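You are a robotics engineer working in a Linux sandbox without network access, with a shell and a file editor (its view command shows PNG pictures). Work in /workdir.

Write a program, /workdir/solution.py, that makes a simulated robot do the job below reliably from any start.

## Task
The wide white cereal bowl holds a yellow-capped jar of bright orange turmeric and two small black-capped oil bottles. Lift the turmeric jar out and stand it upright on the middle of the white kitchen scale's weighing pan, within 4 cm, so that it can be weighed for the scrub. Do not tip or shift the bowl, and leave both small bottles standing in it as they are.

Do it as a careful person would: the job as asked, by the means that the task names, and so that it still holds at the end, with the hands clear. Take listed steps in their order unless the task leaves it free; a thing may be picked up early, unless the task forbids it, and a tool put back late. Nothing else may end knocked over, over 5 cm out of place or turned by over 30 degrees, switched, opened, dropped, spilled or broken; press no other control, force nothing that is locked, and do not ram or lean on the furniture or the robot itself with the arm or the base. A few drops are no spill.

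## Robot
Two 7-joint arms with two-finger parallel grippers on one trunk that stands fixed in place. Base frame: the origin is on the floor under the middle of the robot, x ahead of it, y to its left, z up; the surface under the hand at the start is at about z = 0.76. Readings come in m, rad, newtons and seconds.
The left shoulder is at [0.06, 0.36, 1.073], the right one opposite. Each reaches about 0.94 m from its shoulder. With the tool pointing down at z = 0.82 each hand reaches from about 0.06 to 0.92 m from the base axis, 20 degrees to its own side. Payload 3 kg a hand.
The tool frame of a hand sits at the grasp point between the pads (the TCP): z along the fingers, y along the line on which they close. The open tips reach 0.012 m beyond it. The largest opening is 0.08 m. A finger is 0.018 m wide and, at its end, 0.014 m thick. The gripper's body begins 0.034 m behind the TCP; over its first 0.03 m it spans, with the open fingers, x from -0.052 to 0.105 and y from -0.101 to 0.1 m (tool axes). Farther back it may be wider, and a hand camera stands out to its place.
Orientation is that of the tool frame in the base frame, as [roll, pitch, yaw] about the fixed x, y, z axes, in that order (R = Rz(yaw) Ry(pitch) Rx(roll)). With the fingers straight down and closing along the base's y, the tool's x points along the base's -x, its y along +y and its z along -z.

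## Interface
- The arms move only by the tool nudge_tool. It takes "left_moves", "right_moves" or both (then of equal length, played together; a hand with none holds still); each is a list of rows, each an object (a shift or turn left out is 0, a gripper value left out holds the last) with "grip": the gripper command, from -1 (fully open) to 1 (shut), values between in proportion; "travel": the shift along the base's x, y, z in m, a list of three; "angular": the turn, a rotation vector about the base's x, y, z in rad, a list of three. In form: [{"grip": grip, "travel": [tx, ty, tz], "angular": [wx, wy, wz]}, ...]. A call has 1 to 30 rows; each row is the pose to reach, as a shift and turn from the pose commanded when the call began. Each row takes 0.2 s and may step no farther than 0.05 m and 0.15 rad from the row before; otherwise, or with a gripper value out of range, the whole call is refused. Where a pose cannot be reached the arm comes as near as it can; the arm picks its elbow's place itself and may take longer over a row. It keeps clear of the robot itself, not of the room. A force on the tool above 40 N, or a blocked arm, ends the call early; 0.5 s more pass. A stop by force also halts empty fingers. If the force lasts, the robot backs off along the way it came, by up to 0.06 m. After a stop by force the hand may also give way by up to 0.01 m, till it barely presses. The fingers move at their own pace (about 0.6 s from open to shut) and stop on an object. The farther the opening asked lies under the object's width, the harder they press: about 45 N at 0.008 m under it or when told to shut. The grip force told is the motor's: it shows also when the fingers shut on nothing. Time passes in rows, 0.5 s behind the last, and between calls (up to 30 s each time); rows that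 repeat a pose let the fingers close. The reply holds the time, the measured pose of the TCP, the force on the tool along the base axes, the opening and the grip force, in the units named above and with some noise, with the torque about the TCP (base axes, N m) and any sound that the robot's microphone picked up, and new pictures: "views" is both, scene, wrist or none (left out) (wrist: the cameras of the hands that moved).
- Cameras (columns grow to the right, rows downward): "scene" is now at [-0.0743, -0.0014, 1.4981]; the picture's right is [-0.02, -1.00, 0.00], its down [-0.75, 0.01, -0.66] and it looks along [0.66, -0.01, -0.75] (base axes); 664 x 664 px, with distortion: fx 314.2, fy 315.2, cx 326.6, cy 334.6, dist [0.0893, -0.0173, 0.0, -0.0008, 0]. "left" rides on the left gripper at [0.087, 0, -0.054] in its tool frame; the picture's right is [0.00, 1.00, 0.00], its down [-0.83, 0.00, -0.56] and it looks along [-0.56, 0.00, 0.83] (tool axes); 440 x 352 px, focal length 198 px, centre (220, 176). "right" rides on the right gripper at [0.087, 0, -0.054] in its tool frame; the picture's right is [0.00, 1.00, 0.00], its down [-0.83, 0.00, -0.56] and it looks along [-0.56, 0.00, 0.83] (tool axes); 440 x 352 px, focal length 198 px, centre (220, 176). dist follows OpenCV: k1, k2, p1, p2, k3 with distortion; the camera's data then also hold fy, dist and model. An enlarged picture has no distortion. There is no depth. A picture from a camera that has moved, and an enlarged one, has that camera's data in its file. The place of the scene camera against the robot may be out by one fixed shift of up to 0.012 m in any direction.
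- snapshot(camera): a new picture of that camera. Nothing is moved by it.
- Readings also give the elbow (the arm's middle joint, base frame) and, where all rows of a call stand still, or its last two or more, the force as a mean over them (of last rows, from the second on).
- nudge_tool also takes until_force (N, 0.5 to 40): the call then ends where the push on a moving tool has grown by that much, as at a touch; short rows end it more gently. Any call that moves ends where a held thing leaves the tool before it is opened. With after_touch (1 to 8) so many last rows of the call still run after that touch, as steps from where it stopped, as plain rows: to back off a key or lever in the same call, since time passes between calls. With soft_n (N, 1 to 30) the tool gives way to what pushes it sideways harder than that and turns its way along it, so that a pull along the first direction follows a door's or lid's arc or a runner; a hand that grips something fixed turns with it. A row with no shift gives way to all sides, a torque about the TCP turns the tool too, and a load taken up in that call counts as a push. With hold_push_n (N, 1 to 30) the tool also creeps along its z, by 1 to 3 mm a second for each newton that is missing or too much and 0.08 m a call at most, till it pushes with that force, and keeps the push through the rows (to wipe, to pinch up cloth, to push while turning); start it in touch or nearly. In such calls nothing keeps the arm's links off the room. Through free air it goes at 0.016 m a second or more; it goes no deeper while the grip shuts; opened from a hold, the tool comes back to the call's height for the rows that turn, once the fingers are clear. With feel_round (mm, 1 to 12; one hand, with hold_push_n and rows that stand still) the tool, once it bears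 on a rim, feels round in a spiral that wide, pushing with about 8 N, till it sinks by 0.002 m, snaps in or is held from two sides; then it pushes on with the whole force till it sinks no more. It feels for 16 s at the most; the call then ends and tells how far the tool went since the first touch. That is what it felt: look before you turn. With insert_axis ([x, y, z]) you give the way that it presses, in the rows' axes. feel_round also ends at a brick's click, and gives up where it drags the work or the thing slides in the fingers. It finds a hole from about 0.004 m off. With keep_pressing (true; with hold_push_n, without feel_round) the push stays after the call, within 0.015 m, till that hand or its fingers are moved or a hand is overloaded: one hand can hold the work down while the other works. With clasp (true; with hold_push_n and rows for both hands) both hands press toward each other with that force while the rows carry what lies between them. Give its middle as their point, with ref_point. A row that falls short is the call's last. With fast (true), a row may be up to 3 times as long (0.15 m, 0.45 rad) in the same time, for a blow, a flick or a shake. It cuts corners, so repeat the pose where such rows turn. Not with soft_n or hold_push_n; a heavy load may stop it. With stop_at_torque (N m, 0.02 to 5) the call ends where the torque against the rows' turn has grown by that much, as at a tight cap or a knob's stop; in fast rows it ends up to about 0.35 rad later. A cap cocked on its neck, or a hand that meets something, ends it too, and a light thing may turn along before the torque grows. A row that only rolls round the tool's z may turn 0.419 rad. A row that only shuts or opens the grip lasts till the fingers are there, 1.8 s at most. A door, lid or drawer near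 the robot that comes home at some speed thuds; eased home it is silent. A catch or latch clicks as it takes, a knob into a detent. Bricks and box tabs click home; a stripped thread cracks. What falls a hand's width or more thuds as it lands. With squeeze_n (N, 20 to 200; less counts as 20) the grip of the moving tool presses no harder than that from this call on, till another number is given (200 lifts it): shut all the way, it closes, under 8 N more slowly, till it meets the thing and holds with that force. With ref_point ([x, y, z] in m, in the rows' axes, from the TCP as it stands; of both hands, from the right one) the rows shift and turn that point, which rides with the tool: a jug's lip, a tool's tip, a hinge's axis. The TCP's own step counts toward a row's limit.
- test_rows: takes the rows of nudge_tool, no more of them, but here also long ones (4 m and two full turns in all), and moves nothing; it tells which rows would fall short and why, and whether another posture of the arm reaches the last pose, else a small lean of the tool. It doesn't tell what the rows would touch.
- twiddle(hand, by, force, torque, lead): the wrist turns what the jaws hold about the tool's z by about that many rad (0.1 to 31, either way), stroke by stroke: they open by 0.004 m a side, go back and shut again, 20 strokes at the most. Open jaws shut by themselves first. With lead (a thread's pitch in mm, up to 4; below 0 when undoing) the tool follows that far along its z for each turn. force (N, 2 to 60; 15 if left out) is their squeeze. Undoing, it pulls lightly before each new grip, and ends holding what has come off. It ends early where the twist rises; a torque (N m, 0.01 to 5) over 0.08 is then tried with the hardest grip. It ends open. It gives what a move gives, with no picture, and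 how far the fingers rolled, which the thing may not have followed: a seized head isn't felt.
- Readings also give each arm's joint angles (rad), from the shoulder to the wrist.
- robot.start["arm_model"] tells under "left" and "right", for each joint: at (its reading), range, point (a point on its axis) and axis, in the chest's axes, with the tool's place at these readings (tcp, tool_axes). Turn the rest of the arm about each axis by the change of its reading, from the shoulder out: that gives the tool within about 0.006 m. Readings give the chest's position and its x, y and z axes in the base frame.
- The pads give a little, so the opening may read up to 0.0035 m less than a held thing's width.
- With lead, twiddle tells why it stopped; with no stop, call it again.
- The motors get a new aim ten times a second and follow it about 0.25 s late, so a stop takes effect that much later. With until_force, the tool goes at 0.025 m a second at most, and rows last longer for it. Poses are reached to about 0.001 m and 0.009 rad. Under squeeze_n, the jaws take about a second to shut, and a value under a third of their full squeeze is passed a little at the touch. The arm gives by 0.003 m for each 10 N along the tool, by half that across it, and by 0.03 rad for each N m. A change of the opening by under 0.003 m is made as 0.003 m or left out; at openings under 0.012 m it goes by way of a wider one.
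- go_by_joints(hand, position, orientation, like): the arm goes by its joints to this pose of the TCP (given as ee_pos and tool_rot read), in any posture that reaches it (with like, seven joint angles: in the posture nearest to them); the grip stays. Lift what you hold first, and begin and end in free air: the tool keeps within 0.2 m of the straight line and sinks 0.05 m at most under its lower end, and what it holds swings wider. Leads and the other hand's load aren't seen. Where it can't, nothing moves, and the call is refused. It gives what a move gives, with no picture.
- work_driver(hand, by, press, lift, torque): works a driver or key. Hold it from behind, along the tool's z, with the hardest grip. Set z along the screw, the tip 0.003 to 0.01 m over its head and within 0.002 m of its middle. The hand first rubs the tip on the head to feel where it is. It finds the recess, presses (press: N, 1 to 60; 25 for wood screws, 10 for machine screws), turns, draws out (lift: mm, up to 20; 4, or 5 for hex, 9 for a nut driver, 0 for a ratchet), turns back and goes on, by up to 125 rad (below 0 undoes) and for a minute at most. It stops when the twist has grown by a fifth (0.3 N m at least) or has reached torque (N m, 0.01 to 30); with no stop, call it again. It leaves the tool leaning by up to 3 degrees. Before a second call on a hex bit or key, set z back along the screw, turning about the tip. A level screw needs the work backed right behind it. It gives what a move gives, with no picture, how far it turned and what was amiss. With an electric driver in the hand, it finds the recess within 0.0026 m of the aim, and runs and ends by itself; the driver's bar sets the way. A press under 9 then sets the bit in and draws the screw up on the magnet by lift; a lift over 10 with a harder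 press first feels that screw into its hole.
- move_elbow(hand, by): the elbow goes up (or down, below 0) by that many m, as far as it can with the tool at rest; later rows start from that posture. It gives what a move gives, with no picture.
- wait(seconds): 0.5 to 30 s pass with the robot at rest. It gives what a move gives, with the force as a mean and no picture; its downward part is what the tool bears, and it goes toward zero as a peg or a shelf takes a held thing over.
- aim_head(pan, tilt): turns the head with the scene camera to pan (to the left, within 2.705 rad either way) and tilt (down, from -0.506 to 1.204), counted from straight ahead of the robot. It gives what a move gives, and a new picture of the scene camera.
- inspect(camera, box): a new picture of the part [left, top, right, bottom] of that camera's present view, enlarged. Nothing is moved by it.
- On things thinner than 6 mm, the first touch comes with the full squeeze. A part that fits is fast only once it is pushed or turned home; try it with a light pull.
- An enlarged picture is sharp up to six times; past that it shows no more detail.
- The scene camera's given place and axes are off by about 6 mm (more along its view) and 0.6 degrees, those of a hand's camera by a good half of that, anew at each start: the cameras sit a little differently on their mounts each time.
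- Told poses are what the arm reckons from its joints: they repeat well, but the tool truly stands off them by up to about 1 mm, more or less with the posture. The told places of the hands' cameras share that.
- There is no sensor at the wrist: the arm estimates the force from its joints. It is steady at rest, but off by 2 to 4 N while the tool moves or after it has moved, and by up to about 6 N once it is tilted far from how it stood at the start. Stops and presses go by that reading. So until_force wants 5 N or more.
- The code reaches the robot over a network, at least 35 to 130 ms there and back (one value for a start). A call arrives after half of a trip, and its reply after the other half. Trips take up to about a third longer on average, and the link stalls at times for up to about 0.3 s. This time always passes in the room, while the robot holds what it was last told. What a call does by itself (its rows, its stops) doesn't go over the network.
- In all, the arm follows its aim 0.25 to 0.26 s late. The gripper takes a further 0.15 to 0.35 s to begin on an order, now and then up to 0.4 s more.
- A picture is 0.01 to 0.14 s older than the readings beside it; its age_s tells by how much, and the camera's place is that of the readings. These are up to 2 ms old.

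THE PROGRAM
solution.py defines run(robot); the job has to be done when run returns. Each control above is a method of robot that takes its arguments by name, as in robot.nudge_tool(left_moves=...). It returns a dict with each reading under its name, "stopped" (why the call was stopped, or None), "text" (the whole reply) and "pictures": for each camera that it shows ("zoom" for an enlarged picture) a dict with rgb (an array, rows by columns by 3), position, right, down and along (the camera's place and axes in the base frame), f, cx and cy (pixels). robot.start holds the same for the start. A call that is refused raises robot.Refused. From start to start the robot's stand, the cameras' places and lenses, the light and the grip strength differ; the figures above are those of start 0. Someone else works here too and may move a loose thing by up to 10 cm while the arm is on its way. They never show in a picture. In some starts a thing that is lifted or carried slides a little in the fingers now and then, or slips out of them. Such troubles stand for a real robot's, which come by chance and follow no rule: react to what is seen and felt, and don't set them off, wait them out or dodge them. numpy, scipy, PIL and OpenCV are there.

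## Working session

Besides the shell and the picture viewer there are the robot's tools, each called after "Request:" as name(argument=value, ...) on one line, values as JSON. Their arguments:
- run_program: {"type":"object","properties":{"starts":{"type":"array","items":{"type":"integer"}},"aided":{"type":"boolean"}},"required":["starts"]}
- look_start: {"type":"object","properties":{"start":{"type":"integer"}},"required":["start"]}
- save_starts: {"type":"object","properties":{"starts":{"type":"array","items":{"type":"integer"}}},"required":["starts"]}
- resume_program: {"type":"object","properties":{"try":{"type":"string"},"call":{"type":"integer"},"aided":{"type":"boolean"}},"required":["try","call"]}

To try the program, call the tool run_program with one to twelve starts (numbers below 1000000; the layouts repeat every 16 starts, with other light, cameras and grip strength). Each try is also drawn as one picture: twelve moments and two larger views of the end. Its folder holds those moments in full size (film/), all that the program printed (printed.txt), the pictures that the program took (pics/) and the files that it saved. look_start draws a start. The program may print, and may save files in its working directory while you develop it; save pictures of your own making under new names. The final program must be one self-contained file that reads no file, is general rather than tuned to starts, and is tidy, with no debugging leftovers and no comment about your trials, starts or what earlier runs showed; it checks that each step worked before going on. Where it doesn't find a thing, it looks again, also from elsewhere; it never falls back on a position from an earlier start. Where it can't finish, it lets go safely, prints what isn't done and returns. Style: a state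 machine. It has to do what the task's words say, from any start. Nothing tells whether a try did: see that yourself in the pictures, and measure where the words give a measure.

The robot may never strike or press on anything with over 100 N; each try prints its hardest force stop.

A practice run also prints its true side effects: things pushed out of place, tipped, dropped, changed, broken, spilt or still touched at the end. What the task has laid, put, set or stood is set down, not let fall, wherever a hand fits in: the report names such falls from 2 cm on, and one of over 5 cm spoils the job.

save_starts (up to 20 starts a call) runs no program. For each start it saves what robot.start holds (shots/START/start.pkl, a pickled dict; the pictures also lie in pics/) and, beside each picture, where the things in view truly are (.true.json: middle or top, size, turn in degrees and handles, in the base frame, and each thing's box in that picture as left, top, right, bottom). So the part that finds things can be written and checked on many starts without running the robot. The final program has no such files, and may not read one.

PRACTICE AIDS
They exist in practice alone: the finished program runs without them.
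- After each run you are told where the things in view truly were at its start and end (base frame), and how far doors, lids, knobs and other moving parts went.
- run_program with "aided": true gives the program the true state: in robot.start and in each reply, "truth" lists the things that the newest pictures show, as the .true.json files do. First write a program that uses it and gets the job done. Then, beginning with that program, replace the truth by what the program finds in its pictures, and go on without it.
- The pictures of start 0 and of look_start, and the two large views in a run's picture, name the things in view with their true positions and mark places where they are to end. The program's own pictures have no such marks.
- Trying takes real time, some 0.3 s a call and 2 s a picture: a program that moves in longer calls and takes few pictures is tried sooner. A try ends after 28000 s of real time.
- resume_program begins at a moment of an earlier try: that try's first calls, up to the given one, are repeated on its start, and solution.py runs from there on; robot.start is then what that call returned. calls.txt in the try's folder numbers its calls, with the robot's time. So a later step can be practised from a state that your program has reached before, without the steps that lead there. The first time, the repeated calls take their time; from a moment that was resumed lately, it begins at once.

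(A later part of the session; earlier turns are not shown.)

```bash
cd /workdir && cat dev/main.py | sed -n 1,520p
```

```text
"""Lift the turmeric jar out of the cereal bowl and stand it on the kitchen scale.

The right hand does the work and is guided by its own camera. Lengths are in metres,
angles in radians, and places in the robot's base frame unless said otherwise.
"""
from collections import Counter
from dataclasses import dataclass
from enum import Enum, auto
from functools import cached_property

import cv2
import numpy as np
from scipy import ndimage
from scipy.spatial.transform import Rotation

UP = np.array([0.0, 0.0, 1.0])
TABLE_Z = 0.76
SHOULDER = np.array([0.06, -0.36, 1.073])
WORK_MIDDLE = np.array([0.6, -0.05, TABLE_Z])
SEARCH_PLACES = [np.array([x, y, TABLE_Z])
                 for x, y in ((0.45, 0.15), (0.65, 0.05), (0.7, -0.2), (0.45, -0.15))]

# The jar, with heights over its foot. The powder shows over and under the label.
JAR_RADIUS, JAR_HEIGHT = 0.0215, 0.103
CAP_RADIUS, CAP_MIDDLE = 0.0194, 0.094
CAP_SPAN, POWDER_SPAN, BASE_SPAN = (0.0855, 0.1025), (0.0568, 0.074), (0.002, 0.009)

# The bowl, and the oil bottles that stand in it.
BOWL_RADIUS, BOWL_RIM_Z = 0.075, TABLE_Z + 0.068
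BOTTLE_RADIUS, BOTTLE_CAP_RADIUS, BOTTLE_TOP_Z = 0.016, 0.012, TABLE_Z + 0.094

# The scale, in its own axes: from the pan's middle, x away from the display.
PAN_Z = TABLE_Z + 0.018
SCALE_MIDDLE, SCALE_HALF = np.array([-0.018, 0.0]), np.array([0.11, 0.085])
DISPLAY_AT, DISPLAY_HALF = np.array([-0.104, 0.0]), np.array([0.012, 0.030])
BUTTON_AT, BUTTON_RADIUS = np.array([-0.104, -0.055]), 0.009

# The gripper, in tool axes. The pad's outline is as the hand camera sees it.
CAMERA_IN_TOOL = np.array([0.087, 0.0, -0.054])
OPEN_PAD_IN_TOOL = np.array([0.0, 0.0453, 0.0025])
PAD_OUTLINE = 0.001 * np.array([(-3.6, -11.2), (7.0, -11.2), (9.1, -4.3), (6.4, 5.8),
                                (4.3, 12.2), (-4.0, 12.2), (-10.3, 1.4)])


# ---------------------------------------------------------------- geometry

def length(vector):
    return float(np.linalg.norm(vector))


def unit(vector):
    return vector / max(length(vector), 1e-9)


def apart(a, b):
    """The level distance between two places."""
    return length((a - b)[:2])


def angle_between(a, b):
    return float(np.arccos(np.clip(unit(a) @ unit(b), -1, 1)))


def at_height(point, z):
    return np.array([point[0], point[1], z])


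def ramp(values, zero, one):
    return np.clip((values - zero) / (one - zero), 0, 1)


def circle(count):
    angles = np.linspace(0, 2 * np.pi, count, endpoint=False)
    return np.column_stack([np.cos(angles), np.sin(angles)])


def grid(reach, step):
    """A square array of (x, y) offsets."""
    ticks = np.arange(-reach, reach + step / 2, step)
    return np.dstack(np.meshgrid(ticks, ticks))


def turned(points, yaw):
    cos, sin = np.cos(yaw), np.sin(yaw)
    return points @ np.array([[cos, sin], [-sin, cos]])


def square_to(axis):
    """Two unit vectors, as rows, square to the axis and to each other."""
    return np.linalg.svd(axis[None])[2][1:]


def in_work_area(point):
    return point[0] > 0.2 and apart(point, SHOULDER) < 0.95 and point[2] < TABLE_Z + 0.25


@dataclass
class Pose:
    place: np.ndarray
    turn: Rotation

    def apply(self, points):
        return self.place + self.turn.apply(points)

    def inverse(self):
        return Pose(-self.turn.inv().apply(self.place), self.turn.inv())

    def shifted(self, shift):
        return Pose(self.place + shift, self.turn)

    def raised_to(self, z):
        return Pose(at_height(self.place, max(self.place[2], z)), self.turn)

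    def backed(self, distance):
        return Pose(self.apply(-distance * UP), self.turn)


@dataclass
class Jar:
    cap: np.ndarray     # middle of the cap
    axis: np.ndarray    # from the foot to the cap

    def point(self, height):
        return self.cap + (height - CAP_MIDDLE) * self.axis

    def carried(self, pose):
        return Jar(pose.apply(self.cap), pose.turn.apply(self.axis))

    def outline(self, eye, span, radius):
        """The closed outline of the part between two heights, as it shows from the eye."""
        eye_height = (eye - self.foot) @ self.axis
        toward = eye - self.point(eye_height)
        spokes = radius * np.array([unit(toward), unit(np.cross(self.axis, toward))])
        grazing = np.arccos(radius / max(length(toward), 1.02 * radius))
        near = np.linspace(-grazing, grazing, 40)
        far = np.linspace(-grazing, grazing - 2 * np.pi, 40)
        low = far if eye_height < span[0] <= BASE_SPAN[0] else near
        high = far if eye_height > span[1] >= CAP_SPAN[1] else near
        return np.vstack([self.point(height) + np.column_stack([np.cos(arc), np.sin(arc)]) @ spokes
                          for height, arc in zip((*span, span[0]), (low, high[::-1], low[:1]))])

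    @property
    def foot(self):
        return self.point(0.0)

    @property
    def tilt(self):
        return angle_between(self.axis, UP)

    @property
    def lowest(self):
        return min(self.foot[2], self.point(JAR_HEIGHT)[2]) - JAR_RADIUS * np.sin(self.tilt)

    def rests(self):
        """Whether it is at a height at which the table, the bowl or the scale bears it."""
        return TABLE_Z - 0.02 < self.lowest < PAN_Z + 0.025


@dataclass
class Scale:
    pan: np.ndarray     # middle of the pan's top
    yaw: float

    def bears(self, jar, height_error):
        """Whether the jar stands upright on the middle of the pan."""
        return (apart(jar.foot, self.pan) < 0.03 and abs(jar.foot[2] - PAN_Z) < height_error
                and jar.tilt < np.radians(9))

    def distance(self, places):
        """How far these (x, y) places lie outside the scale's edge."""
        local = turned(places - self.pan[:2], -self.yaw) - SCALE_MIDDLE
        return (np.abs(local) - SCALE_HALF).max(axis=-1)


# ---------------------------------------------------------------- seeing

class View:
    """A picture, freed of distortion and colour cast, with its camera."""

    def __init__(self, picture, shift=0.0):
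        self.position = np.asarray(picture["position"], float) + shift
        self.axes = np.array([picture[name] for name in ("right", "down", "along")], float)
        self.focal = np.array([picture["f"], picture.get("fy", picture["f"])], float)
        self.centre = np.array([picture["cx"], picture["cy"]]) - 0.5
        self.lens = np.vstack([np.column_stack([np.diag(self.focal), self.centre]), UP])
        self.picture = picture

    @cached_property
    def rgb(self):
        rgb = np.asarray(self.picture["rgb"], np.float32) / 255
        if self.picture.get("dist") is not None:
            rgb = cv2.undistort(rgb, self.lens, np.asarray(self.picture["dist"], float))
        sample = rgb[::4, ::4].reshape(-1, 3)
        high, low = sample.max(axis=1), sample.min(axis=1)
        greys = sample[(high > 0.4) & (high < 0.97) & (low > 0.8 * high)]
        if len(greys) > 100:
            rgb = rgb / np.median(greys / greys.mean(axis=1, keepdims=True), axis=0)
        return rgb

    @cached_property
    def log_brightness(self):
        return np.log(self.rgb.max(axis=2) + 0.05)

    @cached_property
    def warm_colours(self):
        """How cap-yellow, and how turmeric-orange, each pixel is."""
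        smooth = cv2.GaussianBlur(self.rgb, (0, 0), 0.6)
        hue, saturation, value = cv2.split(cv2.cvtColor(smooth, cv2.COLOR_RGB2HSV))
        vivid = ramp(saturation * value / (value + 0.15), 0.12, 0.55)
        return (vivid * ramp(hue, 34, 40) * ramp(hue, 68, 60),
                vivid * ramp(hue, 10, 20) * ramp(hue, 44, 39))

    def project(self, points):
        local = (np.asarray(points) - self.position) @ self.axes.T
        return self.centre + self.focal * local[..., :2] / np.maximum(local[..., 2:], 1e-3)

    def ray(self, pixel):
        return unit(np.append((pixel - self.centre) / self.focal, 1.0) @ self.axes)

    def pixels_per_metre(self, point):
        return self.focal[0] / max((point - self.position) @ self.axes[2], 0.02)

    def shows(self, pixels, margin=0):
        size = np.array(self.rgb.shape[1::-1]) - 1
        return np.all((pixels >= margin) & (pixels <= size - margin), axis=-1)

    def sample(self, image, places, z):
        """The image's values at a two-dimensional array of (x, y) places on the level z."""
        to_level = np.column_stack([np.eye(3)[:, :2], z * UP - self.position])
        pixels = cv2.perspectiveTransform(places.astype(np.float32),
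                                          self.lens @ self.axes @ to_level)
        return cv2.remap(image, pixels, None, cv2.INTER_LINEAR, borderMode=cv2.BORDER_REPLICATE)


def find_pad(view, pad, side):
    """Contrast and pixel of the dark finger pad that is expected at the point pad."""
    reach = 60
    corner = np.round(view.project(pad)) - reach
    patch = cv2.getRectSubPix(view.log_brightness, (2 * reach + 1,) * 2, tuple(corner + reach))
    best = (-np.inf, None)
    for size in (0.88, 0.94, 1.0, 1.06, 1.13):
        outline = PAD_OUTLINE * (-side, 1) * size * view.pixels_per_metre(pad) + 35
        shape = cv2.fillPoly(np.zeros((71, 71), np.uint8),
                             [np.round(16 * outline).astype(np.int32)], 1, shift=4)
        outer = cv2.dilate(shape, np.ones((7, 7))) - shape
        inner = shape - cv2.erode(shape, np.ones((7, 7)))
        contrast = cv2.filter2D(patch, -1, outer / outer.sum() - inner / inner.sum())
        _, score, _, pixel = cv2.minMaxLoc(contrast[30:-30, 30:-30])
        if score > best[0]:
            best = (score, corner + 30 + pixel)
    return best


def camera_mount_error(view, tool):
    """How far the hand camera sits from its told place (tool axes), by the open pads."""
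    rows, misses = [], []
    for side in (-1, 1):
        pad = tool.apply(OPEN_PAD_IN_TOOL * (1, side, 1))
        contrast, pixel = find_pad(view, pad, side)
        if contrast < 0.35:
            return None
        across = square_to(view.ray(pixel))
        rows.append(across)
        misses.append(across @ (pad - view.position))
    shift, residue = np.linalg.lstsq(np.vstack(rows), np.hstack(misses), rcond=None)[:2]
    if length(shift) > 0.02 or residue.sum() > 0.002 ** 2:
        return None
    return tool.turn.inv().apply(shift)


def yellow_caps(view):
    """Rough places of the yellow patches whose size fits the jar's cap, the nearest first."""
    found = []
    yellow, orange = view.warm_colours
    mask = ((yellow > 0.55) & (yellow >= orange)).astype(np.uint8)
    mask = cv2.morphologyEx(mask, cv2.MORPH_OPEN, np.ones((3, 3)))
    for contour in cv2.findContours(mask, cv2.RETR_EXTERNAL, cv2.CHAIN_APPROX_SIMPLE)[0]:
        hull = cv2.convexHull(contour)
        moments = cv2.moments(hull)
        if moments["m00"] < 30 or cv2.contourArea(contour) < 0.6 * moments["m00"]:
            continue
        ray = view.ray(np.array([moments["m10"], moments["m01"]]) / moments["m00"])
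        area = moments["m00"] + 0.5 * cv2.arcLength(hull, True)
        solid_angle = area / view.focal.prod() * (ray @ view.axes[2]) ** 3
        place = view.position + ray * CAP_RADIUS * np.sqrt(np.pi / solid_angle)
        if place[2] > TABLE_Z - 0.45 * (view.position[2] - TABLE_Z):
            if place[2] < TABLE_Z + JAR_RADIUS:
                place += ray * (TABLE_Z + JAR_RADIUS - place[2]) / ray[2]
            found.append(place)
    return sorted(found, key=lambda place: length(place - view.position))


def jar_outlines(view, jar):
    """The outlines of cap, powder and base in the picture, as evenly spaced points."""
    outlines = []
    for part in ((CAP_SPAN, CAP_RADIUS), (POWDER_SPAN, JAR_RADIUS), (BASE_SPAN, JAR_RADIUS)):
        pixels = view.project(jar.outline(view.position, *part))
        run = np.append(0, np.linalg.norm(np.diff(pixels, axis=0), axis=1).cumsum())
        stations = np.linspace(0, run[-1], 42, endpoint=False)
        outlines.append([np.interp(stations, run, values) for values in pixels.T])
    return np.transpose(outlines, (0, 2, 1))


def outline_weights(view, jar, outlines):
    """The length, in cap rims, that each outline point stands for; 0 where it can't show."""
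    spacing = np.linalg.norm(np.diff(outlines, axis=1), axis=2).max(axis=1, keepdims=True)
    weights = view.shows(outlines) * spacing / spacing[0] / outlines.shape[1]
    if angle_between(view.position - jar.point(JAR_HEIGHT), jar.axis) > np.radians(52):
        # At a glancing angle the cap's top mirrors its surroundings, and its far edge is lost.
        middle, top = view.project([jar.cap, jar.point(JAR_HEIGHT)])
        weights[0] *= (outlines[0] - top) @ (top - middle) < 0
    cap = outlines[0].astype(np.float32)
    for part, span in ((1, POWDER_SPAN), (2, BASE_SPAN)):
        sight = view.position - jar.point(span[0])
        slant = (length(np.cross(sight, jar.axis)) - JAR_RADIUS) / length(sight)
        weights[part] *= slant * (span[1] - span[0]) * view.focal[0] / length(sight) > 2
        weights[part] *= [cv2.pointPolygonTest(cap, tuple(pixel), False) < 0
                          for pixel in outlines[part]]
    return weights


def colour_edges(view, outlines, reach):
    """For each outline point: its outward normal, and the offset and strength of the edge
    that the part's colour has along it."""
    ahead = np.roll(outlines, -1, axis=1) - np.roll(outlines, 1, axis=1)
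    normals = ahead[..., ::-1] * (1, -1)
    normals *= np.sign((normals * outlines).sum(axis=(1, 2), keepdims=True))
    normals /= np.linalg.norm(normals, axis=2, keepdims=True) + 1e-9
    steps = np.arange(-np.ceil(reach) - 1.5, np.ceil(reach) + 1.51, 0.5)
    pixels = (outlines[:, :, None] + steps[:, None] * normals[:, :, None]).astype(np.float32)
    yellow, orange = view.warm_colours
    colour = np.array([cv2.remap(image, part, None, cv2.INTER_LINEAR,
                                 borderMode=cv2.BORDER_REPLICATE)
                       for image, part in zip((yellow, orange, orange), pixels)])
    drops, steps = colour[..., :-6] - colour[..., 6:], steps[3:-3]
    drops = ndimage.uniform_filter1d(drops, 3) * (1 - 0.4 * (steps / steps[-1]) ** 2)
    return normals, steps[drops.argmax(axis=2)], ramp(drops.max(axis=2), 0.1, 0.5)


def fit_jar(view, guess):
    """Draw the outlines of the guessed jar onto the picture's colour edges.

    Gives the jar and its support: the length of outline that lies on edges, less a share of the
    length that doesn't.
    """
    def nudged(change):
        return Jar(jar.cap + 0.001 * change[:3], unit(jar.axis + 0.02 * change[3:] @ across))

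    jar, across = guess, square_to(guess.axis)
    for reach in (0.008, 0.008, 0.006, 0.005, 0.004, 0.003, 0.002, 0.002):
        reach = max(2.0, reach * view.pixels_per_metre(jar.cap))
        outlines = jar_outlines(view, jar)
        normals, offsets, strengths = colour_edges(view, outlines, reach)
        strengths *= outline_weights(view, jar, outlines)
        if length(outlines[2].mean(axis=0) - outlines[1].mean(axis=0)) < 3 * reach:
            strengths[2] = 0    # the base's edges could be taken for the powder's
        effects = np.array([((jar_outlines(view, nudged(change)) - outlines) * normals)
                            .sum(axis=2).ravel() for change in np.eye(5)])
        back = np.append(np.zeros(3), -across @ jar.axis / 0.02)
        change = np.zeros(5)
        for tolerance in (reach, reach / 2, reach / 4, reach / 4):
            misses = (offsets.ravel() - change @ effects) / tolerance
            weighted = effects * strengths.ravel() / (1 + misses ** 2) ** 2
            change = np.linalg.solve(weighted @ effects.T + 0.001 * np.eye(5),
                                     weighted @ offsets.ravel() + 0.001 * back)
        jar = nudged(change)
    outlines = jar_outlines(view, jar)
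    _, offsets, strengths = colour_edges(view, outlines, reach)
    on_edge = strengths * ramp(np.abs(offsets), reach, reach / 3)
    # The label doesn't go all round: at the jar's back the outlines run through plain powder.
    orange = cv2.remap(view.warm_colours[1], np.float32(outlines[1:]), None, cv2.INTER_LINEAR)
    on_edge[1:] = np.maximum(on_edge[1:], 0.6 * orange)
    doubt = np.array([[0.3], [0.3], [0.1]])
    return jar, (outline_weights(view, jar, outlines) * (on_edge - doubt)).sum()


def best_fit(view, guesses):
    """The best supported jar that grows out of one of the guesses, or None."""
    jar, support = max((fit_jar(view, guess) for guess in guesses), key=lambda fit: fit[1])
    return jar if support > 0.3 else None


def find_jar(view):
    """The jar, standing, leaning or lying: a yellow cap with orange powder next to it."""
    leaning = [unit(at_height(way, rise)) for rise in (0.0, 1.0) for way in circle(12)]
    for place in filter(in_work_area, yellow_caps(view)):
        def powder_share(axis):
            pixels = jar_outlines(view, Jar(place, axis))[1]
            pixels = (0.8 * pixels + 0.2 * pixels.mean(axis=0)).astype(np.float32)
            return cv2.remap(view.warm_colours[1], pixels[None], None, cv2.INTER_LINEAR).mean()

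        axes = [UP] + sorted(leaning, key=powder_share)[-4:]
        jar = best_fit(view, [Jar(place, axis) for axis in axes])
        if jar and jar.rests():
            return jar
    return None


def find_bowl(view, around):
    """The middle of the bowl's rim, which is brighter than the bowl's inside all round."""
    places = around[:2] + grid(0.14, 0.002).reshape(-1, 2)
    rim, inside = (view.sample(view.log_brightness, places[:, None] + radius * circle(32),
                               BOWL_RIM_Z) for radius in (BOWL_RADIUS - 0.001, BOWL_RADIUS - 0.009))
    scores = np.clip(rim - inside, -0.1, 0.15).mean(axis=1)
    return at_height(places[scores.argmax()], BOWL_RIM_Z) if scores.max() > 0.1 else None


def find_bottles(view, bowl):
    """The (at most two) black bottle caps in the bowl, seen from above as dark discs."""
    offsets = grid(0.06, 0.001).reshape(-1, 2)
    places = bowl[:2] + offsets[np.linalg.norm(offsets, axis=1) < 0.06]

    def ring(share):
        spokes = share * BOTTLE_CAP_RADIUS * circle(20)
        return view.sample(view.log_brightness, places[:, None] + spokes, BOTTLE_TOP_Z)

    inside = np.hstack([ring(0.35), ring(0.7)])
    darkness = np.median(view.log_brightness[::4, ::4]) - inside.mean(axis=1)
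    roundness = np.clip((ring(1.1) - ring(0.85)) / 0.3, -1, 1).mean(axis=1)
    scores = darkness + 2 * roundness
    bottles = []
    while len(bottles) < 2 and scores.max() > 2.35:
        best = places[scores.argmax()]
        bottles.append(at_height(best, BOTTLE_TOP_Z))
        scores[np.linalg.norm(places - best, axis=1) < 1.8 * BOTTLE_CAP_RADIUS] = 0
    return bottles


def find_scale(view, around, reach):
    """The scale, known by its dark tare button and the greenish display beside it."""
    step = 0.0015
    places = around[:2] + grid(reach, step)
    level = view.sample(view.log_brightness, places, PAN_Z)
    disc = cv2.getStructuringElement(cv2.MORPH_ELLIPSE, (2 * round(BUTTON_RADIUS / step) + 1,) * 2)
    spots = cv2.morphologyEx(level, cv2.MORPH_BLACKHAT, np.ones((len(disc) + 6,) * 2))
    spots = cv2.filter2D(spots, -1, disc / disc.sum())
    peaks = (spots == ndimage.maximum_filter(spots, len(disc))) & (spots > 0.15)
    buttons = places[peaks][np.argsort(-spots[peaks])]
    buttons = [b for b in buttons if view.shows(view.project(at_height(b, PAN_Z)), 3)][:25]

    panel = DISPLAY_AT + np.mgrid[-0.018:0.0301:0.002, -0.07:0.0501:0.002].reshape(2, -1).T
    on_display = np.all(np.abs(panel - DISPLAY_AT) < DISPLAY_HALF + 1e-4, axis=1)
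    on_button = np.linalg.norm(panel - BUTTON_AT, axis=1) < BUTTON_RADIUS
    yaws = np.radians(np.arange(-180, 180, 1.5))
    spread = np.array([turned(panel - BUTTON_AT, yaw) for yaw in yaws])
    blur = min(0.002 * view.pixels_per_metre(around), 2.5)     # melts the display's digits
    red, green, blue = cv2.split(cv2.GaussianBlur(view.rgb, (0, 0), blur))
    brightness = np.log(green + 0.05)
    greenness = np.clip((2 * green - red - blue) / (green + 0.15), -0.05, 0.2)

    def likeness(image, samples, pattern):
        seen = view.sample(image, samples, PAN_Z)
        seen -= seen.mean(axis=1, keepdims=True)
        return seen @ unit(pattern - pattern.mean()) / (np.linalg.norm(seen, axis=1) + 1e-6)

    best_score, best = 0.66, None
    for button in buttons:
        scores = np.minimum(
            likeness(brightness, button + spread, -0.4 * on_display - on_button),
            likeness(greenness, button + spread, 1.0 * on_display))
        if scores.max() > best_score:
            best_score, yaw = scores.max(), yaws[scores.argmax()]
            best = Scale(at_height(button - turned(BUTTON_AT, yaw), PAN_Z), yaw)
    return best


# ---------------------------------------------------------------- moving

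FULL_OPENING, GRASP_OPENING = 0.08, 0.066
TOUCH_FORCE = 6
POINTING_DOWN = Rotation.from_euler("y", np.pi)
WRIST_MIDDLE, WRIST_SPAN = np.radians(50), np.radians(152)


def bearing(place):
    """The direction in which the right arm reaches to this place."""
    return np.arctan2(place[1] - SHOULDER[1], place[0] - SHOULDER[0])


def pointing_down(yaw):
    return Rotation.from_rotvec(yaw * UP) * POINTING_DOWN


def swing(start, end):
    """The least turn that takes one direction into another."""
    return Rotation.from_rotvec(unit(np.cross(start, end)) * angle_between(start, end))


def lean_and_yaw(pose):
    """The tool's lean, as a rotation vector, and its yaw, counted within the wrist's range."""
    lean = swing(-UP, pose.turn.apply(UP))
    yaw = (lean.inv() * pose.turn * POINTING_DOWN.inv()).as_rotvec()[2]
    middle = bearing(pose.place) + WRIST_MIDDLE
    return lean.as_rotvec(), middle + (yaw - middle + np.pi) % (2 * np.pi) - np.pi


def poses_between(start, end, speed):
    """Poses 0.2 s apart from start to end; the wrist turns the way that is open to it."""
    first, last = (np.hstack([pose.place, *lean_and_yaw(pose)]) for pose in (start, end))
    way = last - first
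    count = int(max(length(way[:3]) / (0.2 * speed), (length(way[3:6]) + abs(way[6])) / 0.14)) + 1
    return [Pose(row[:3], Rotation.from_rotvec(row[3:6]) * pointing_down(row[6]))
            for row in np.linspace(first, last, count + 1)[1:]]


def grip_for(opening):
    return float(np.clip(1 - 2 * opening / FULL_OPENING, -1, 1))


class Hand:
    """One of the robot's hands, with its latest readings and its camera."""

    def __init__(self, robot, side):
        self.robot, self.side = robot, side
        self.reply = robot.start
        self.mount_errors = []

    @property
    def pose(self):
        return Pose(np.array(self.reply[f"{self.side}_ee_pos"]),
```

```bash
cd /workdir && sed -n 520,970p dev/main.py; ls dev; ls
```

```text
        return Pose(np.array(self.reply[f"{self.side}_ee_pos"]),
                    Rotation.from_euler("xyz", self.reply[f"{self.side}_tool_rot"]))

    @property
    def opening(self):
        return self.reply[f"{self.side}_width"]

    @property
    def is_wide_open(self):
        return self.opening > FULL_OPENING - 0.0015

    def view(self):
        """What the hand camera sees now. Wide-open pads also tell how the camera truly sits."""
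        picture = ((self.reply.get("pictures") or {}).get(self.side)
                   or self.robot.snapshot(camera=self.side)["pictures"][self.side])
        error = camera_mount_error(View(picture), self.pose) if self.is_wide_open else None
        if error is not None:
            self.mount_errors.append(error)
        error = np.median(self.mount_errors or [np.zeros(3)], axis=0)
        return View(picture, self.pose.turn.apply(error))

    def rows(self, poses):
        start = self.pose
        return [{"travel": (pose.place - start.place).tolist(),
                 "angular": (pose.turn * start.turn.inv()).as_rotvec().tolist()} for pose in poses]

    def play(self, rows, **options):
        self.reply = self.robot.nudge_tool(**{f"{self.side}_moves": rows}, **options)
        return not self.reply["stopped"]

    def follow(self, legs, **options):
        """Go through the (pose, speed) legs. Tells whether nothing stopped the hand."""
        poses = [self.pose]
        for end, speed in legs:
            poses += poses_between(poses[-1], end, speed)
        del poses[0]
        while poses:
            rows = self.rows(poses[:30])
            count = next((i for i, row in enumerate(rows) if length(row["angular"]) > 2.9), 30)
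            if not self.play(rows[:count], **options):
                return False
            del poses[:count]
            if poses:
                poses[:1] = poses_between(self.pose, poses[0], 0.2)
        return True

    def go(self, pose, speed=0.2, **options):
        return self.follow([(pose, speed)], **options)

    def is_at(self, pose):
        return (length(self.pose.place - pose.place) < 0.005
                and (self.pose.turn * pose.turn.inv()).magnitude() < 0.06)

    def set_opening(self, *openings):
        self.play([{"grip": grip_for(opening)} for opening in openings])

    def grip(self):
        """Shut the fingers, unless they squeeze already. Tells whether they have the jar."""
        if self.reply[f"{self.side}_grasp_force"] < 15:
            self.set_opening(0.0)
        return 0.012 < self.opening < 0.05

    def let_go(self):
        """Open by degrees, so that the jar settles between the pads and clings to neither."""
        gaps = (0.002, 0.002, 0.002, 0.006, 0.006, 0.011, 0.011)
        self.set_opening(*(self.opening + gap for gap in gaps), GRASP_OPENING)


# ---------------------------------------------------------------- planning

LOOKING_HEIGHT = TABLE_Z + 0.30
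SIDEWAYS = np.radians(75)       # the tool's yaw from the bearing: its camera looks across the arm
STANDOFF = 0.06
HANG = JAR_HEIGHT + 0.015       # no held jar reaches lower under the TCP, however far it slides

# The way up, as (off the bottles, up, speed) from the grasp. The bottles lean on the jar, so a
# jar that rose straight would drag them over or catch their caps with its foot.
LIFT_OFF = ((0.0025, 0.003, 0.02), (0.003, 0.022, 0.04))
RISE = ((0.005, 0.036, 0.06), (0.019, 0.058, 0.08), (0.022, 0.085, 0.12))

# Ways to hold the jar, best first: the TCP's height on it, and the tool's bend from its axis.
BY_SIDE, BY_GLASS, BY_CAP = 0.066, 0.072, 0.090
HOLDS = [(height, np.radians(bend)) for height, bend in
         ((BY_GLASS, 0), (BY_CAP, 0), (BY_CAP, -30), (BY_CAP, 30), (BY_SIDE, -70), (BY_CAP, 55))]

# Points on the fingers, from shut on the jar to open, and on the gripper's body, in tool axes.
HAND_POINTS = np.array(
    [(x, side * y, z) for side in (-1, 1) for x in (-0.009, 0.009)
     for y in (0.021, 0.034, 0.047) for z in (0.012, -0.005, -0.02)]
    + [(x, y, z) for x in (-0.052, -0.01, 0.035)
       for y in np.linspace(-0.1, 0.1, 11) for z in (-0.034, -0.07, -0.11)]
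    + [(x, y, -0.034) for x in (0.07, 0.105) for y in (-0.02, 0.02)])


def within_reach(place, reach):
    outward = at_height(place - SHOULDER, 0.0)
    return place - max(0.0, length(outward) - reach) * unit(outward)


def overhead(place):
    """The tool pose at which the hand camera looks down on this place."""
    turn = pointing_down(bearing(place) + SIDEWAYS) * Rotation.from_euler("y", np.radians(15))
    camera = at_height(within_reach(place, 0.72), LOOKING_HEIGHT)
    return Pose(camera - turn.apply(CAMERA_IN_TOOL), turn)


def standing_pose(held, foot):
    """The tool pose that stands the jar (held: in tool axes) upright on this place."""
    upright = swing(held.axis, -UP)
    yaw = SIDEWAYS + 0.65 * held.axis[0]    # a leaning hand keeps its wrist toward the shoulder
    turn = pointing_down(bearing(foot) + yaw) * upright
    return Pose(within_reach(foot, 0.80) - turn.apply(held.foot), turn)


@dataclass
class Table:
    """What has been seen on the table."""
    scale: Scale = None
    bowl: np.ndarray = None
    bottles: tuple = ()

    def in_bowl(self, place, margin=0.0):
        return self.bowl is not None and apart(place, self.bowl) < BOWL_RADIUS + margin

    def clearance(self, points):
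        """How near the points come to the table top, the scale, the bowl or a bottle."""
        flat, z = points[:, :2], points[:, 2]
        solids = [(self.scale.distance(flat), PAN_Z)]
        if self.bowl is not None:
            from_wall = np.linalg.norm(flat - self.bowl[:2], axis=1) - (BOWL_RADIUS - 0.004)
            solids.append((np.abs(from_wall) - 0.004, BOWL_RIM_Z))
        for top in self.bottles:
            distance = np.linalg.norm(flat - top[:2], axis=1)
            solids += [(distance - BOTTLE_CAP_RADIUS, top[2]),
                       (distance - BOTTLE_RADIUS, top[2] - 0.03)]
        gaps = [np.maximum(beside, z - top) for beside, top in solids]
        return np.min([z - TABLE_Z, *gaps])

    def best_grasp(self, jar):
        """The tool pose that takes the jar with the most room and the surest hold, or None."""
        best_merit, best = -np.inf, None
        for rank, (height, bend) in enumerate(HOLDS):
            for roll in np.radians(np.arange(0, 360, 4)):
                turn = swing(UP, jar.axis) * pointing_down(roll) * Rotation.from_euler("y", -bend)
                grasp = Pose(jar.point(height), turn)
                lean, yaw = lean_and_yaw(grasp)
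                twist = abs(yaw - bearing(grasp.place) - WRIST_MIDDLE)
                camera_is_low = turn.apply(CAMERA_IN_TOOL)[2] < 0
                if length(lean) > np.radians(50) or twist > WRIST_SPAN or camera_is_low:
                    continue
                room = self.clearance(grasp.apply(HAND_POINTS))
                merit = min(room, 0.010) - 0.005 * (rank + length(lean)) - 0.001 * twist
                if room > 0.001 and merit > best_merit:
                    best_merit, best = merit, grasp
        return best

    def away_from_bottles(self, jar):
        """The level direction that takes the jar off the bottles beside it; zero if none is."""
        pushes = [unit(at_height(jar.foot - top, 0.0)) for top in self.bottles
                  if apart(jar.foot, top) < 0.06]
        return unit(sum(pushes, np.zeros(3)))

    def over_the_rim(self, start):
        """Legs that raise the held jar high enough, and take it past the bowl toward the scale."""
        line = np.linspace(start.place, self.scale.pan, 40)
        over_bowl = [place for place in line if self.in_bowl(place, JAR_RADIUS + 0.01)]
        over_bottle = any(apart(place, top) < 0.042 for top in self.bottles for place in line)
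        height = (BOTTLE_TOP_Z if over_bottle else BOWL_RIM_Z) + HANG
        return [(Pose(at_height(place, height), start.turn), 0.12)
                for place in [start.place, *over_bowl[-1:]]]

    def free_spot(self, near):
        """A place on the table top that is clear of both the bowl and the scale."""
        if self.bowl is None:
            return at_height(near, TABLE_Z)
        return at_height(max(np.linspace(self.bowl, self.scale.pan, 40), key=lambda place: min(
            apart(place, self.bowl) - BOWL_RADIUS, self.scale.distance(place[:2]))), TABLE_Z)


# ---------------------------------------------------------------- the job

class State(Enum):
    MAKE_ROOM = auto()
    FIND_SCALE = auto()
    FIND_JAR = auto()
    APPROACH = auto()
    GRASP = auto()
    LIFT = auto()
    CARRY = auto()
    AIM = auto()
    SET_DOWN = auto()
    RELEASE = auto()
    CHECK_BOWL = auto()
    DONE = auto()


class CannotFinish(Exception):
    pass


class Job:
    """Each state is the method of that name; it checks its work and gives the next state."""

    MOST_VISITS, MOST_REGRASPS = 14, 3

    def __init__(self, robot):
        self.robot = robot
        self.hand, self.idle_hand = Hand(robot, "right"), Hand(robot, "left")
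        self.table = Table()
        self.jar = None             # where it was last seen
        self.held = None            # how it sits in the hand, in tool axes, while it is held
        self.grasp_pose = None
        self.way_out = []
        self.regrasps = 0
        self.scale_just_seen = False
        self.faults = []

    def run(self):
        state, visits = State.MAKE_ROOM, Counter()
        try:
            while state is not State.DONE:
                visits[state] += 1
                if visits[state] > self.MOST_VISITS:
                    raise CannotFinish(f"the step {state.name} had to be repeated too often")
                state = getattr(self, state.name.lower())()
        except (CannotFinish, self.robot.Refused) as trouble:
            self.faults.append(f"the jar was not seen standing on the pan's middle: {trouble}")
        try:
            self.clear_off()
        except (CannotFinish, self.robot.Refused) as trouble:
            self.faults.append(f"the hand is not clear: {trouble}")
        for fault in self.faults:
            print("Not done:", fault)
        if not self.faults:
            print("Done: the turmeric jar stands on the middle of the scale's pan.")

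    # States

    def make_room(self):
        """Take a first look for the jar with the left hand, and move that hand aside."""
        left = self.idle_hand
        self.jar = find_jar(left.view())
        aside = Pose(np.array([0.42, 0.58, TABLE_Z + 0.36]), pointing_down(np.radians(-55)))
        left.follow([(left.pose.raised_to(aside.place[2]), 0.2), (aside, 0.2)])
        self.hand.reply = left.reply
        arrived = length(left.pose.place - aside.place) < 0.1
        return State.FIND_SCALE if arrived else State.MAKE_ROOM

    def find_scale(self):
        def hints_in(view):
            return [hint.pan for hint in [find_scale(view, WORK_MIDDLE, 0.42)] if hint]

        scale = find_scale(self.hand.view(), WORK_MIDDLE, 0.42)
        places = self.places_to_try(self.table.scale and self.table.scale.pan, hints_in)
        while scale is None:
            place = next(places, None)
            if place is None:
                raise CannotFinish("the scale is nowhere to be seen")
            scale = find_scale(self.look_down_on(place), place, 0.3)
        self.table.scale, self.scale_just_seen = scale, True
        return State.CARRY if self.held else State.FIND_JAR

    def find_jar(self):
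        """Look down on the jar and its surroundings: either it is in place or it is fetched."""
        if not self.hand.is_wide_open:
            self.hand.set_opening(FULL_OPENING)
        for place in self.places_to_try(self.jar and self.jar.cap, yellow_caps):
            view = self.look_down_on(place)
            jar = find_jar(view)
            if jar:
                break
        else:
            raise CannotFinish("the jar is nowhere to be seen")
        # From above, a slight lean can't be told from none.
        self.jar = Jar(jar.cap, UP) if jar.tilt < np.radians(15) else jar
        if apart(jar.cap, place) > 0.025:
            return State.FIND_JAR

        scale_shows = self.see_scale(view)
        if self.table.scale.bears(self.jar, 0.02):
            return State.CHECK_BOWL if scale_shows or self.scale_just_seen else State.FIND_SCALE
        bowl = find_bowl(view, jar.cap)
        if bowl is not None:
            self.table.bowl, self.table.bottles = bowl, find_bottles(view, bowl)
        return State.APPROACH

    def approach(self):
        """Hover short of the grasp, and measure the jar again from close by."""
        grasp = self.table.best_grasp(self.jar)
        if grasp is None:
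            raise CannotFinish("there is no room for the fingers round the jar")
        standoff = grasp.backed(STANDOFF)
        self.hand.set_opening(GRASP_OPENING)
        arrived = self.hand.follow([(standoff.raised_to(BOTTLE_TOP_Z + 0.1), 0.2), (standoff, 0.1)])
        expected, jar = self.jar, best_fit(self.hand.view(), [self.jar])
        if not arrived or not jar or apart(jar.cap, expected.cap) > 0.008:
            return State.FIND_JAR
        self.jar = jar
        if angle_between(jar.axis, expected.axis) > np.radians(7):
            return State.APPROACH
        self.grasp_pose = grasp.shifted(jar.point(BY_GLASS) - expected.point(BY_GLASS))
        return State.GRASP

    def grasp(self):
        """Reach round the jar, see that it is between the fingers, and shut them."""
        if self.hand.go(self.grasp_pose, 0.05, until_force=TOUCH_FORCE):
            jar = best_fit(self.hand.view(), [self.jar])
            if jar and length(jar.cap - self.jar.cap) < 0.01 and self.hand.is_at(self.grasp_pose):
                tool = self.hand.pose
                off_middle = tool.inverse().apply(jar.point(BY_GLASS)) * (0, 1, 0)
                if length(off_middle) > 0.002:
                    self.hand.go(Pose(tool.apply(off_middle), tool.turn), 0.02)
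                if self.hand.grip():
                    self.held = jar.carried(self.hand.pose.inverse())
                    return State.LIFT
                self.hand.set_opening(GRASP_OPENING)
        self.hand.go(self.grasp_pose.backed(STANDOFF), 0.06)
        return State.FIND_JAR

    def lift(self):
        """Raise the jar a little and see that it came along; if it didn't, take it anew."""
        gripped, self.scale_just_seen = self.held, False
        away = self.table.away_from_bottles(self.jar)
        lift_off, rise = ([(self.hand.pose.shifted(off * away + up * UP), speed)
                           for off, up, speed in way] for way in (LIFT_OFF, RISE))
        self.hand.follow(lift_off)
        if not self.hand.grip():
            return self.jar_lost()
        firm = self.see_held_jar(self.hand.view()) and self.held.cap[2] - gripped.cap[2] < 0.01
        if not firm and self.regrasps < self.MOST_REGRASPS:
            self.regrasps += 1
            self.hand.go(self.grasp_pose, 0.02, until_force=TOUCH_FORCE)
            return State.RELEASE
        self.way_out = rise + self.table.over_the_rim(rise[-1][0])
        return State.CARRY

    def carry(self):
        """Bring the jar, upright, to a little over the pan."""
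        over_pan = standing_pose(self.held, self.table.scale.pan).raised_to(PAN_Z + HANG)
        legs = self.way_out or [(self.hand.pose.raised_to(PAN_Z + HANG), 0.08)]
        self.way_out = []
        arrived = self.hand.follow(legs + [(over_pan, 0.2)])
        if not self.hand.grip():
            return self.jar_lost()
        return State.AIM if arrived else State.FIND_SCALE

    def aim(self):
        """See where the pan is now, and how the jar sits in the hand now."""
        view, expected = self.hand.view(), self.table.scale.pan
        self.see_held_jar(view)
        if not self.see_scale(view) and not self.scale_just_seen:
            return State.FIND_SCALE
        return State.CARRY if apart(self.table.scale.pan, expected) > 0.025 else State.SET_DOWN

    def set_down(self):
        """Lower the jar till the pan bears it, and see that it stands right."""
        self.scale_just_seen = False
        touched = self.lower_onto(self.table.scale.pan)
        if not self.hand.grip():
            return self.jar_lost()
        view = self.hand.view()
        self.see_held_jar(view)
        self.see_scale(view)
        return State.RELEASE if touched and self.table.scale.bears(self.jar, 0.01) else State.CARRY

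    def release(self):
        self.hand.let_go()
        if self.hand.opening < GRASP_OPENING - 0.01:
            return State.RELEASE
        self.jar, self.held = self.held.carried(self.hand.pose), None
        self.hand.go(self.hand.pose.backed(STANDOFF), 0.06)
        return State.FIND_JAR

    def check_bowl(self):
        before = WORK_MIDDLE if self.table.bowl is None else self.table.bowl
        for place in (before, *SEARCH_PLACES):
            view = self.look_down_on(place)
            bowl = find_bowl(view, place)
            if bowl is not None:
                if apart(bowl, place) > 0.025:
                    view = self.look_down_on(bowl)
                if sum(apart(top, bowl) < 0.045 for top in find_bottles(view, bowl)) < 2:
                    self.faults.append("the bottles were not both seen standing in the bowl")
                return State.DONE
        self.faults.append("the bowl was not seen standing on the table")
        return State.DONE

    # Looking

    def look_down_on(self, place):
        clear = self.hand.pose.raised_to(BOTTLE_TOP_Z + HANG)
        self.hand.follow([(clear, 0.15), (overhead(place), 0.2)])
        return self.hand.view()

    def places_to_try(self, known, hints_in):
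        """Where a thing was last seen, where other cameras show it, then the whole work area."""
        if known is not None:
            yield known
        for camera in ("left", "scene"):
            view = View(self.robot.snapshot(camera=camera)["pictures"][camera])
            yield from filter(in_work_area, hints_in(view))
        yield from SEARCH_PLACES

    def see_scale(self, view):
        """Measure the scale's place again. Tells whether the picture showed it."""
        scale = find_scale(view, self.table.scale.pan, 0.25)
        self.table.scale = scale or self.table.scale
        return scale is not None

    def see_held_jar(self, view):
        """Measure how the jar sits in the hand. Tells whether the picture showed it."""
        tool = self.hand.pose
        slips = [Pose(slide * UP, Rotation.from_euler("y", pivot)) for slide, pivot in
                 ((0, 0), (0.012, 0), (0.024, 0), (0.036, 0), (0.005, -0.25), (0.005, 0.25))]
        jar = best_fit(view, [self.held.carried(slip).carried(tool) for slip in slips])
        self.jar = jar or self.held.carried(tool)
        self.held = self.jar.carried(tool.inverse())
        return jar is not None

    # Handling

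    def lower_onto(self, place):
        """Bring the held jar down, upright, on this place. Tells whether it touched."""
        standing = standing_pose(self.held, place)
        self.hand.go(standing.raised_to(self.hand.pose.place[2]), 0.06)
        return not self.hand.go(standing.shifted(-0.015 * UP), 0.02, until_force=TOUCH_FORCE)

    def jar_lost(self):
        self.jar, self.held = self.held.carried(self.hand.pose), None
        self.hand.go(self.hand.pose.shifted(0.04 * UP), 0.1)
        return State.FIND_JAR

    def clear_off(self):
        """Set down what the hand still holds, and draw the hand back."""
        if self.held:
            spot, height = self.table.free_spot(self.grasp_pose.place), BOTTLE_TOP_Z + HANG
            self.hand.follow([(self.hand.pose.raised_to(height), 0.1),
                              (standing_pose(self.held, spot).raised_to(height), 0.15)])
            self.lower_onto(spot)
            self.see_held_jar(self.hand.view())
            if self.hand.grip() and not self.jar.rests():
                raise CannotFinish("it holds the jar and could not set it down")
            self.release()
        self.hand.go(self.hand.pose.raised_to(LOOKING_HEIGHT), 0.15)


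def run(robot):
    Job(robot).run()
all_left.png
all_right.png
all_scene.png
col.py
faults.py
fuzz.py
hook.py
m.png
main.py
meas.py
mk.py
mkset.py
mos.py
pads.py
pics.py
probe1.py
probe2.py
probe3.py
probehead.py
slides.py
snaps.py
summ.py
t1.py
t10.py
t11.py
t2.py
t3.py
t4.py
t5.py
t6.py
t7.py
t8.py
t9.py
tr.py
viz.py
dev
pics
runs
shots
solution.py
start0
```

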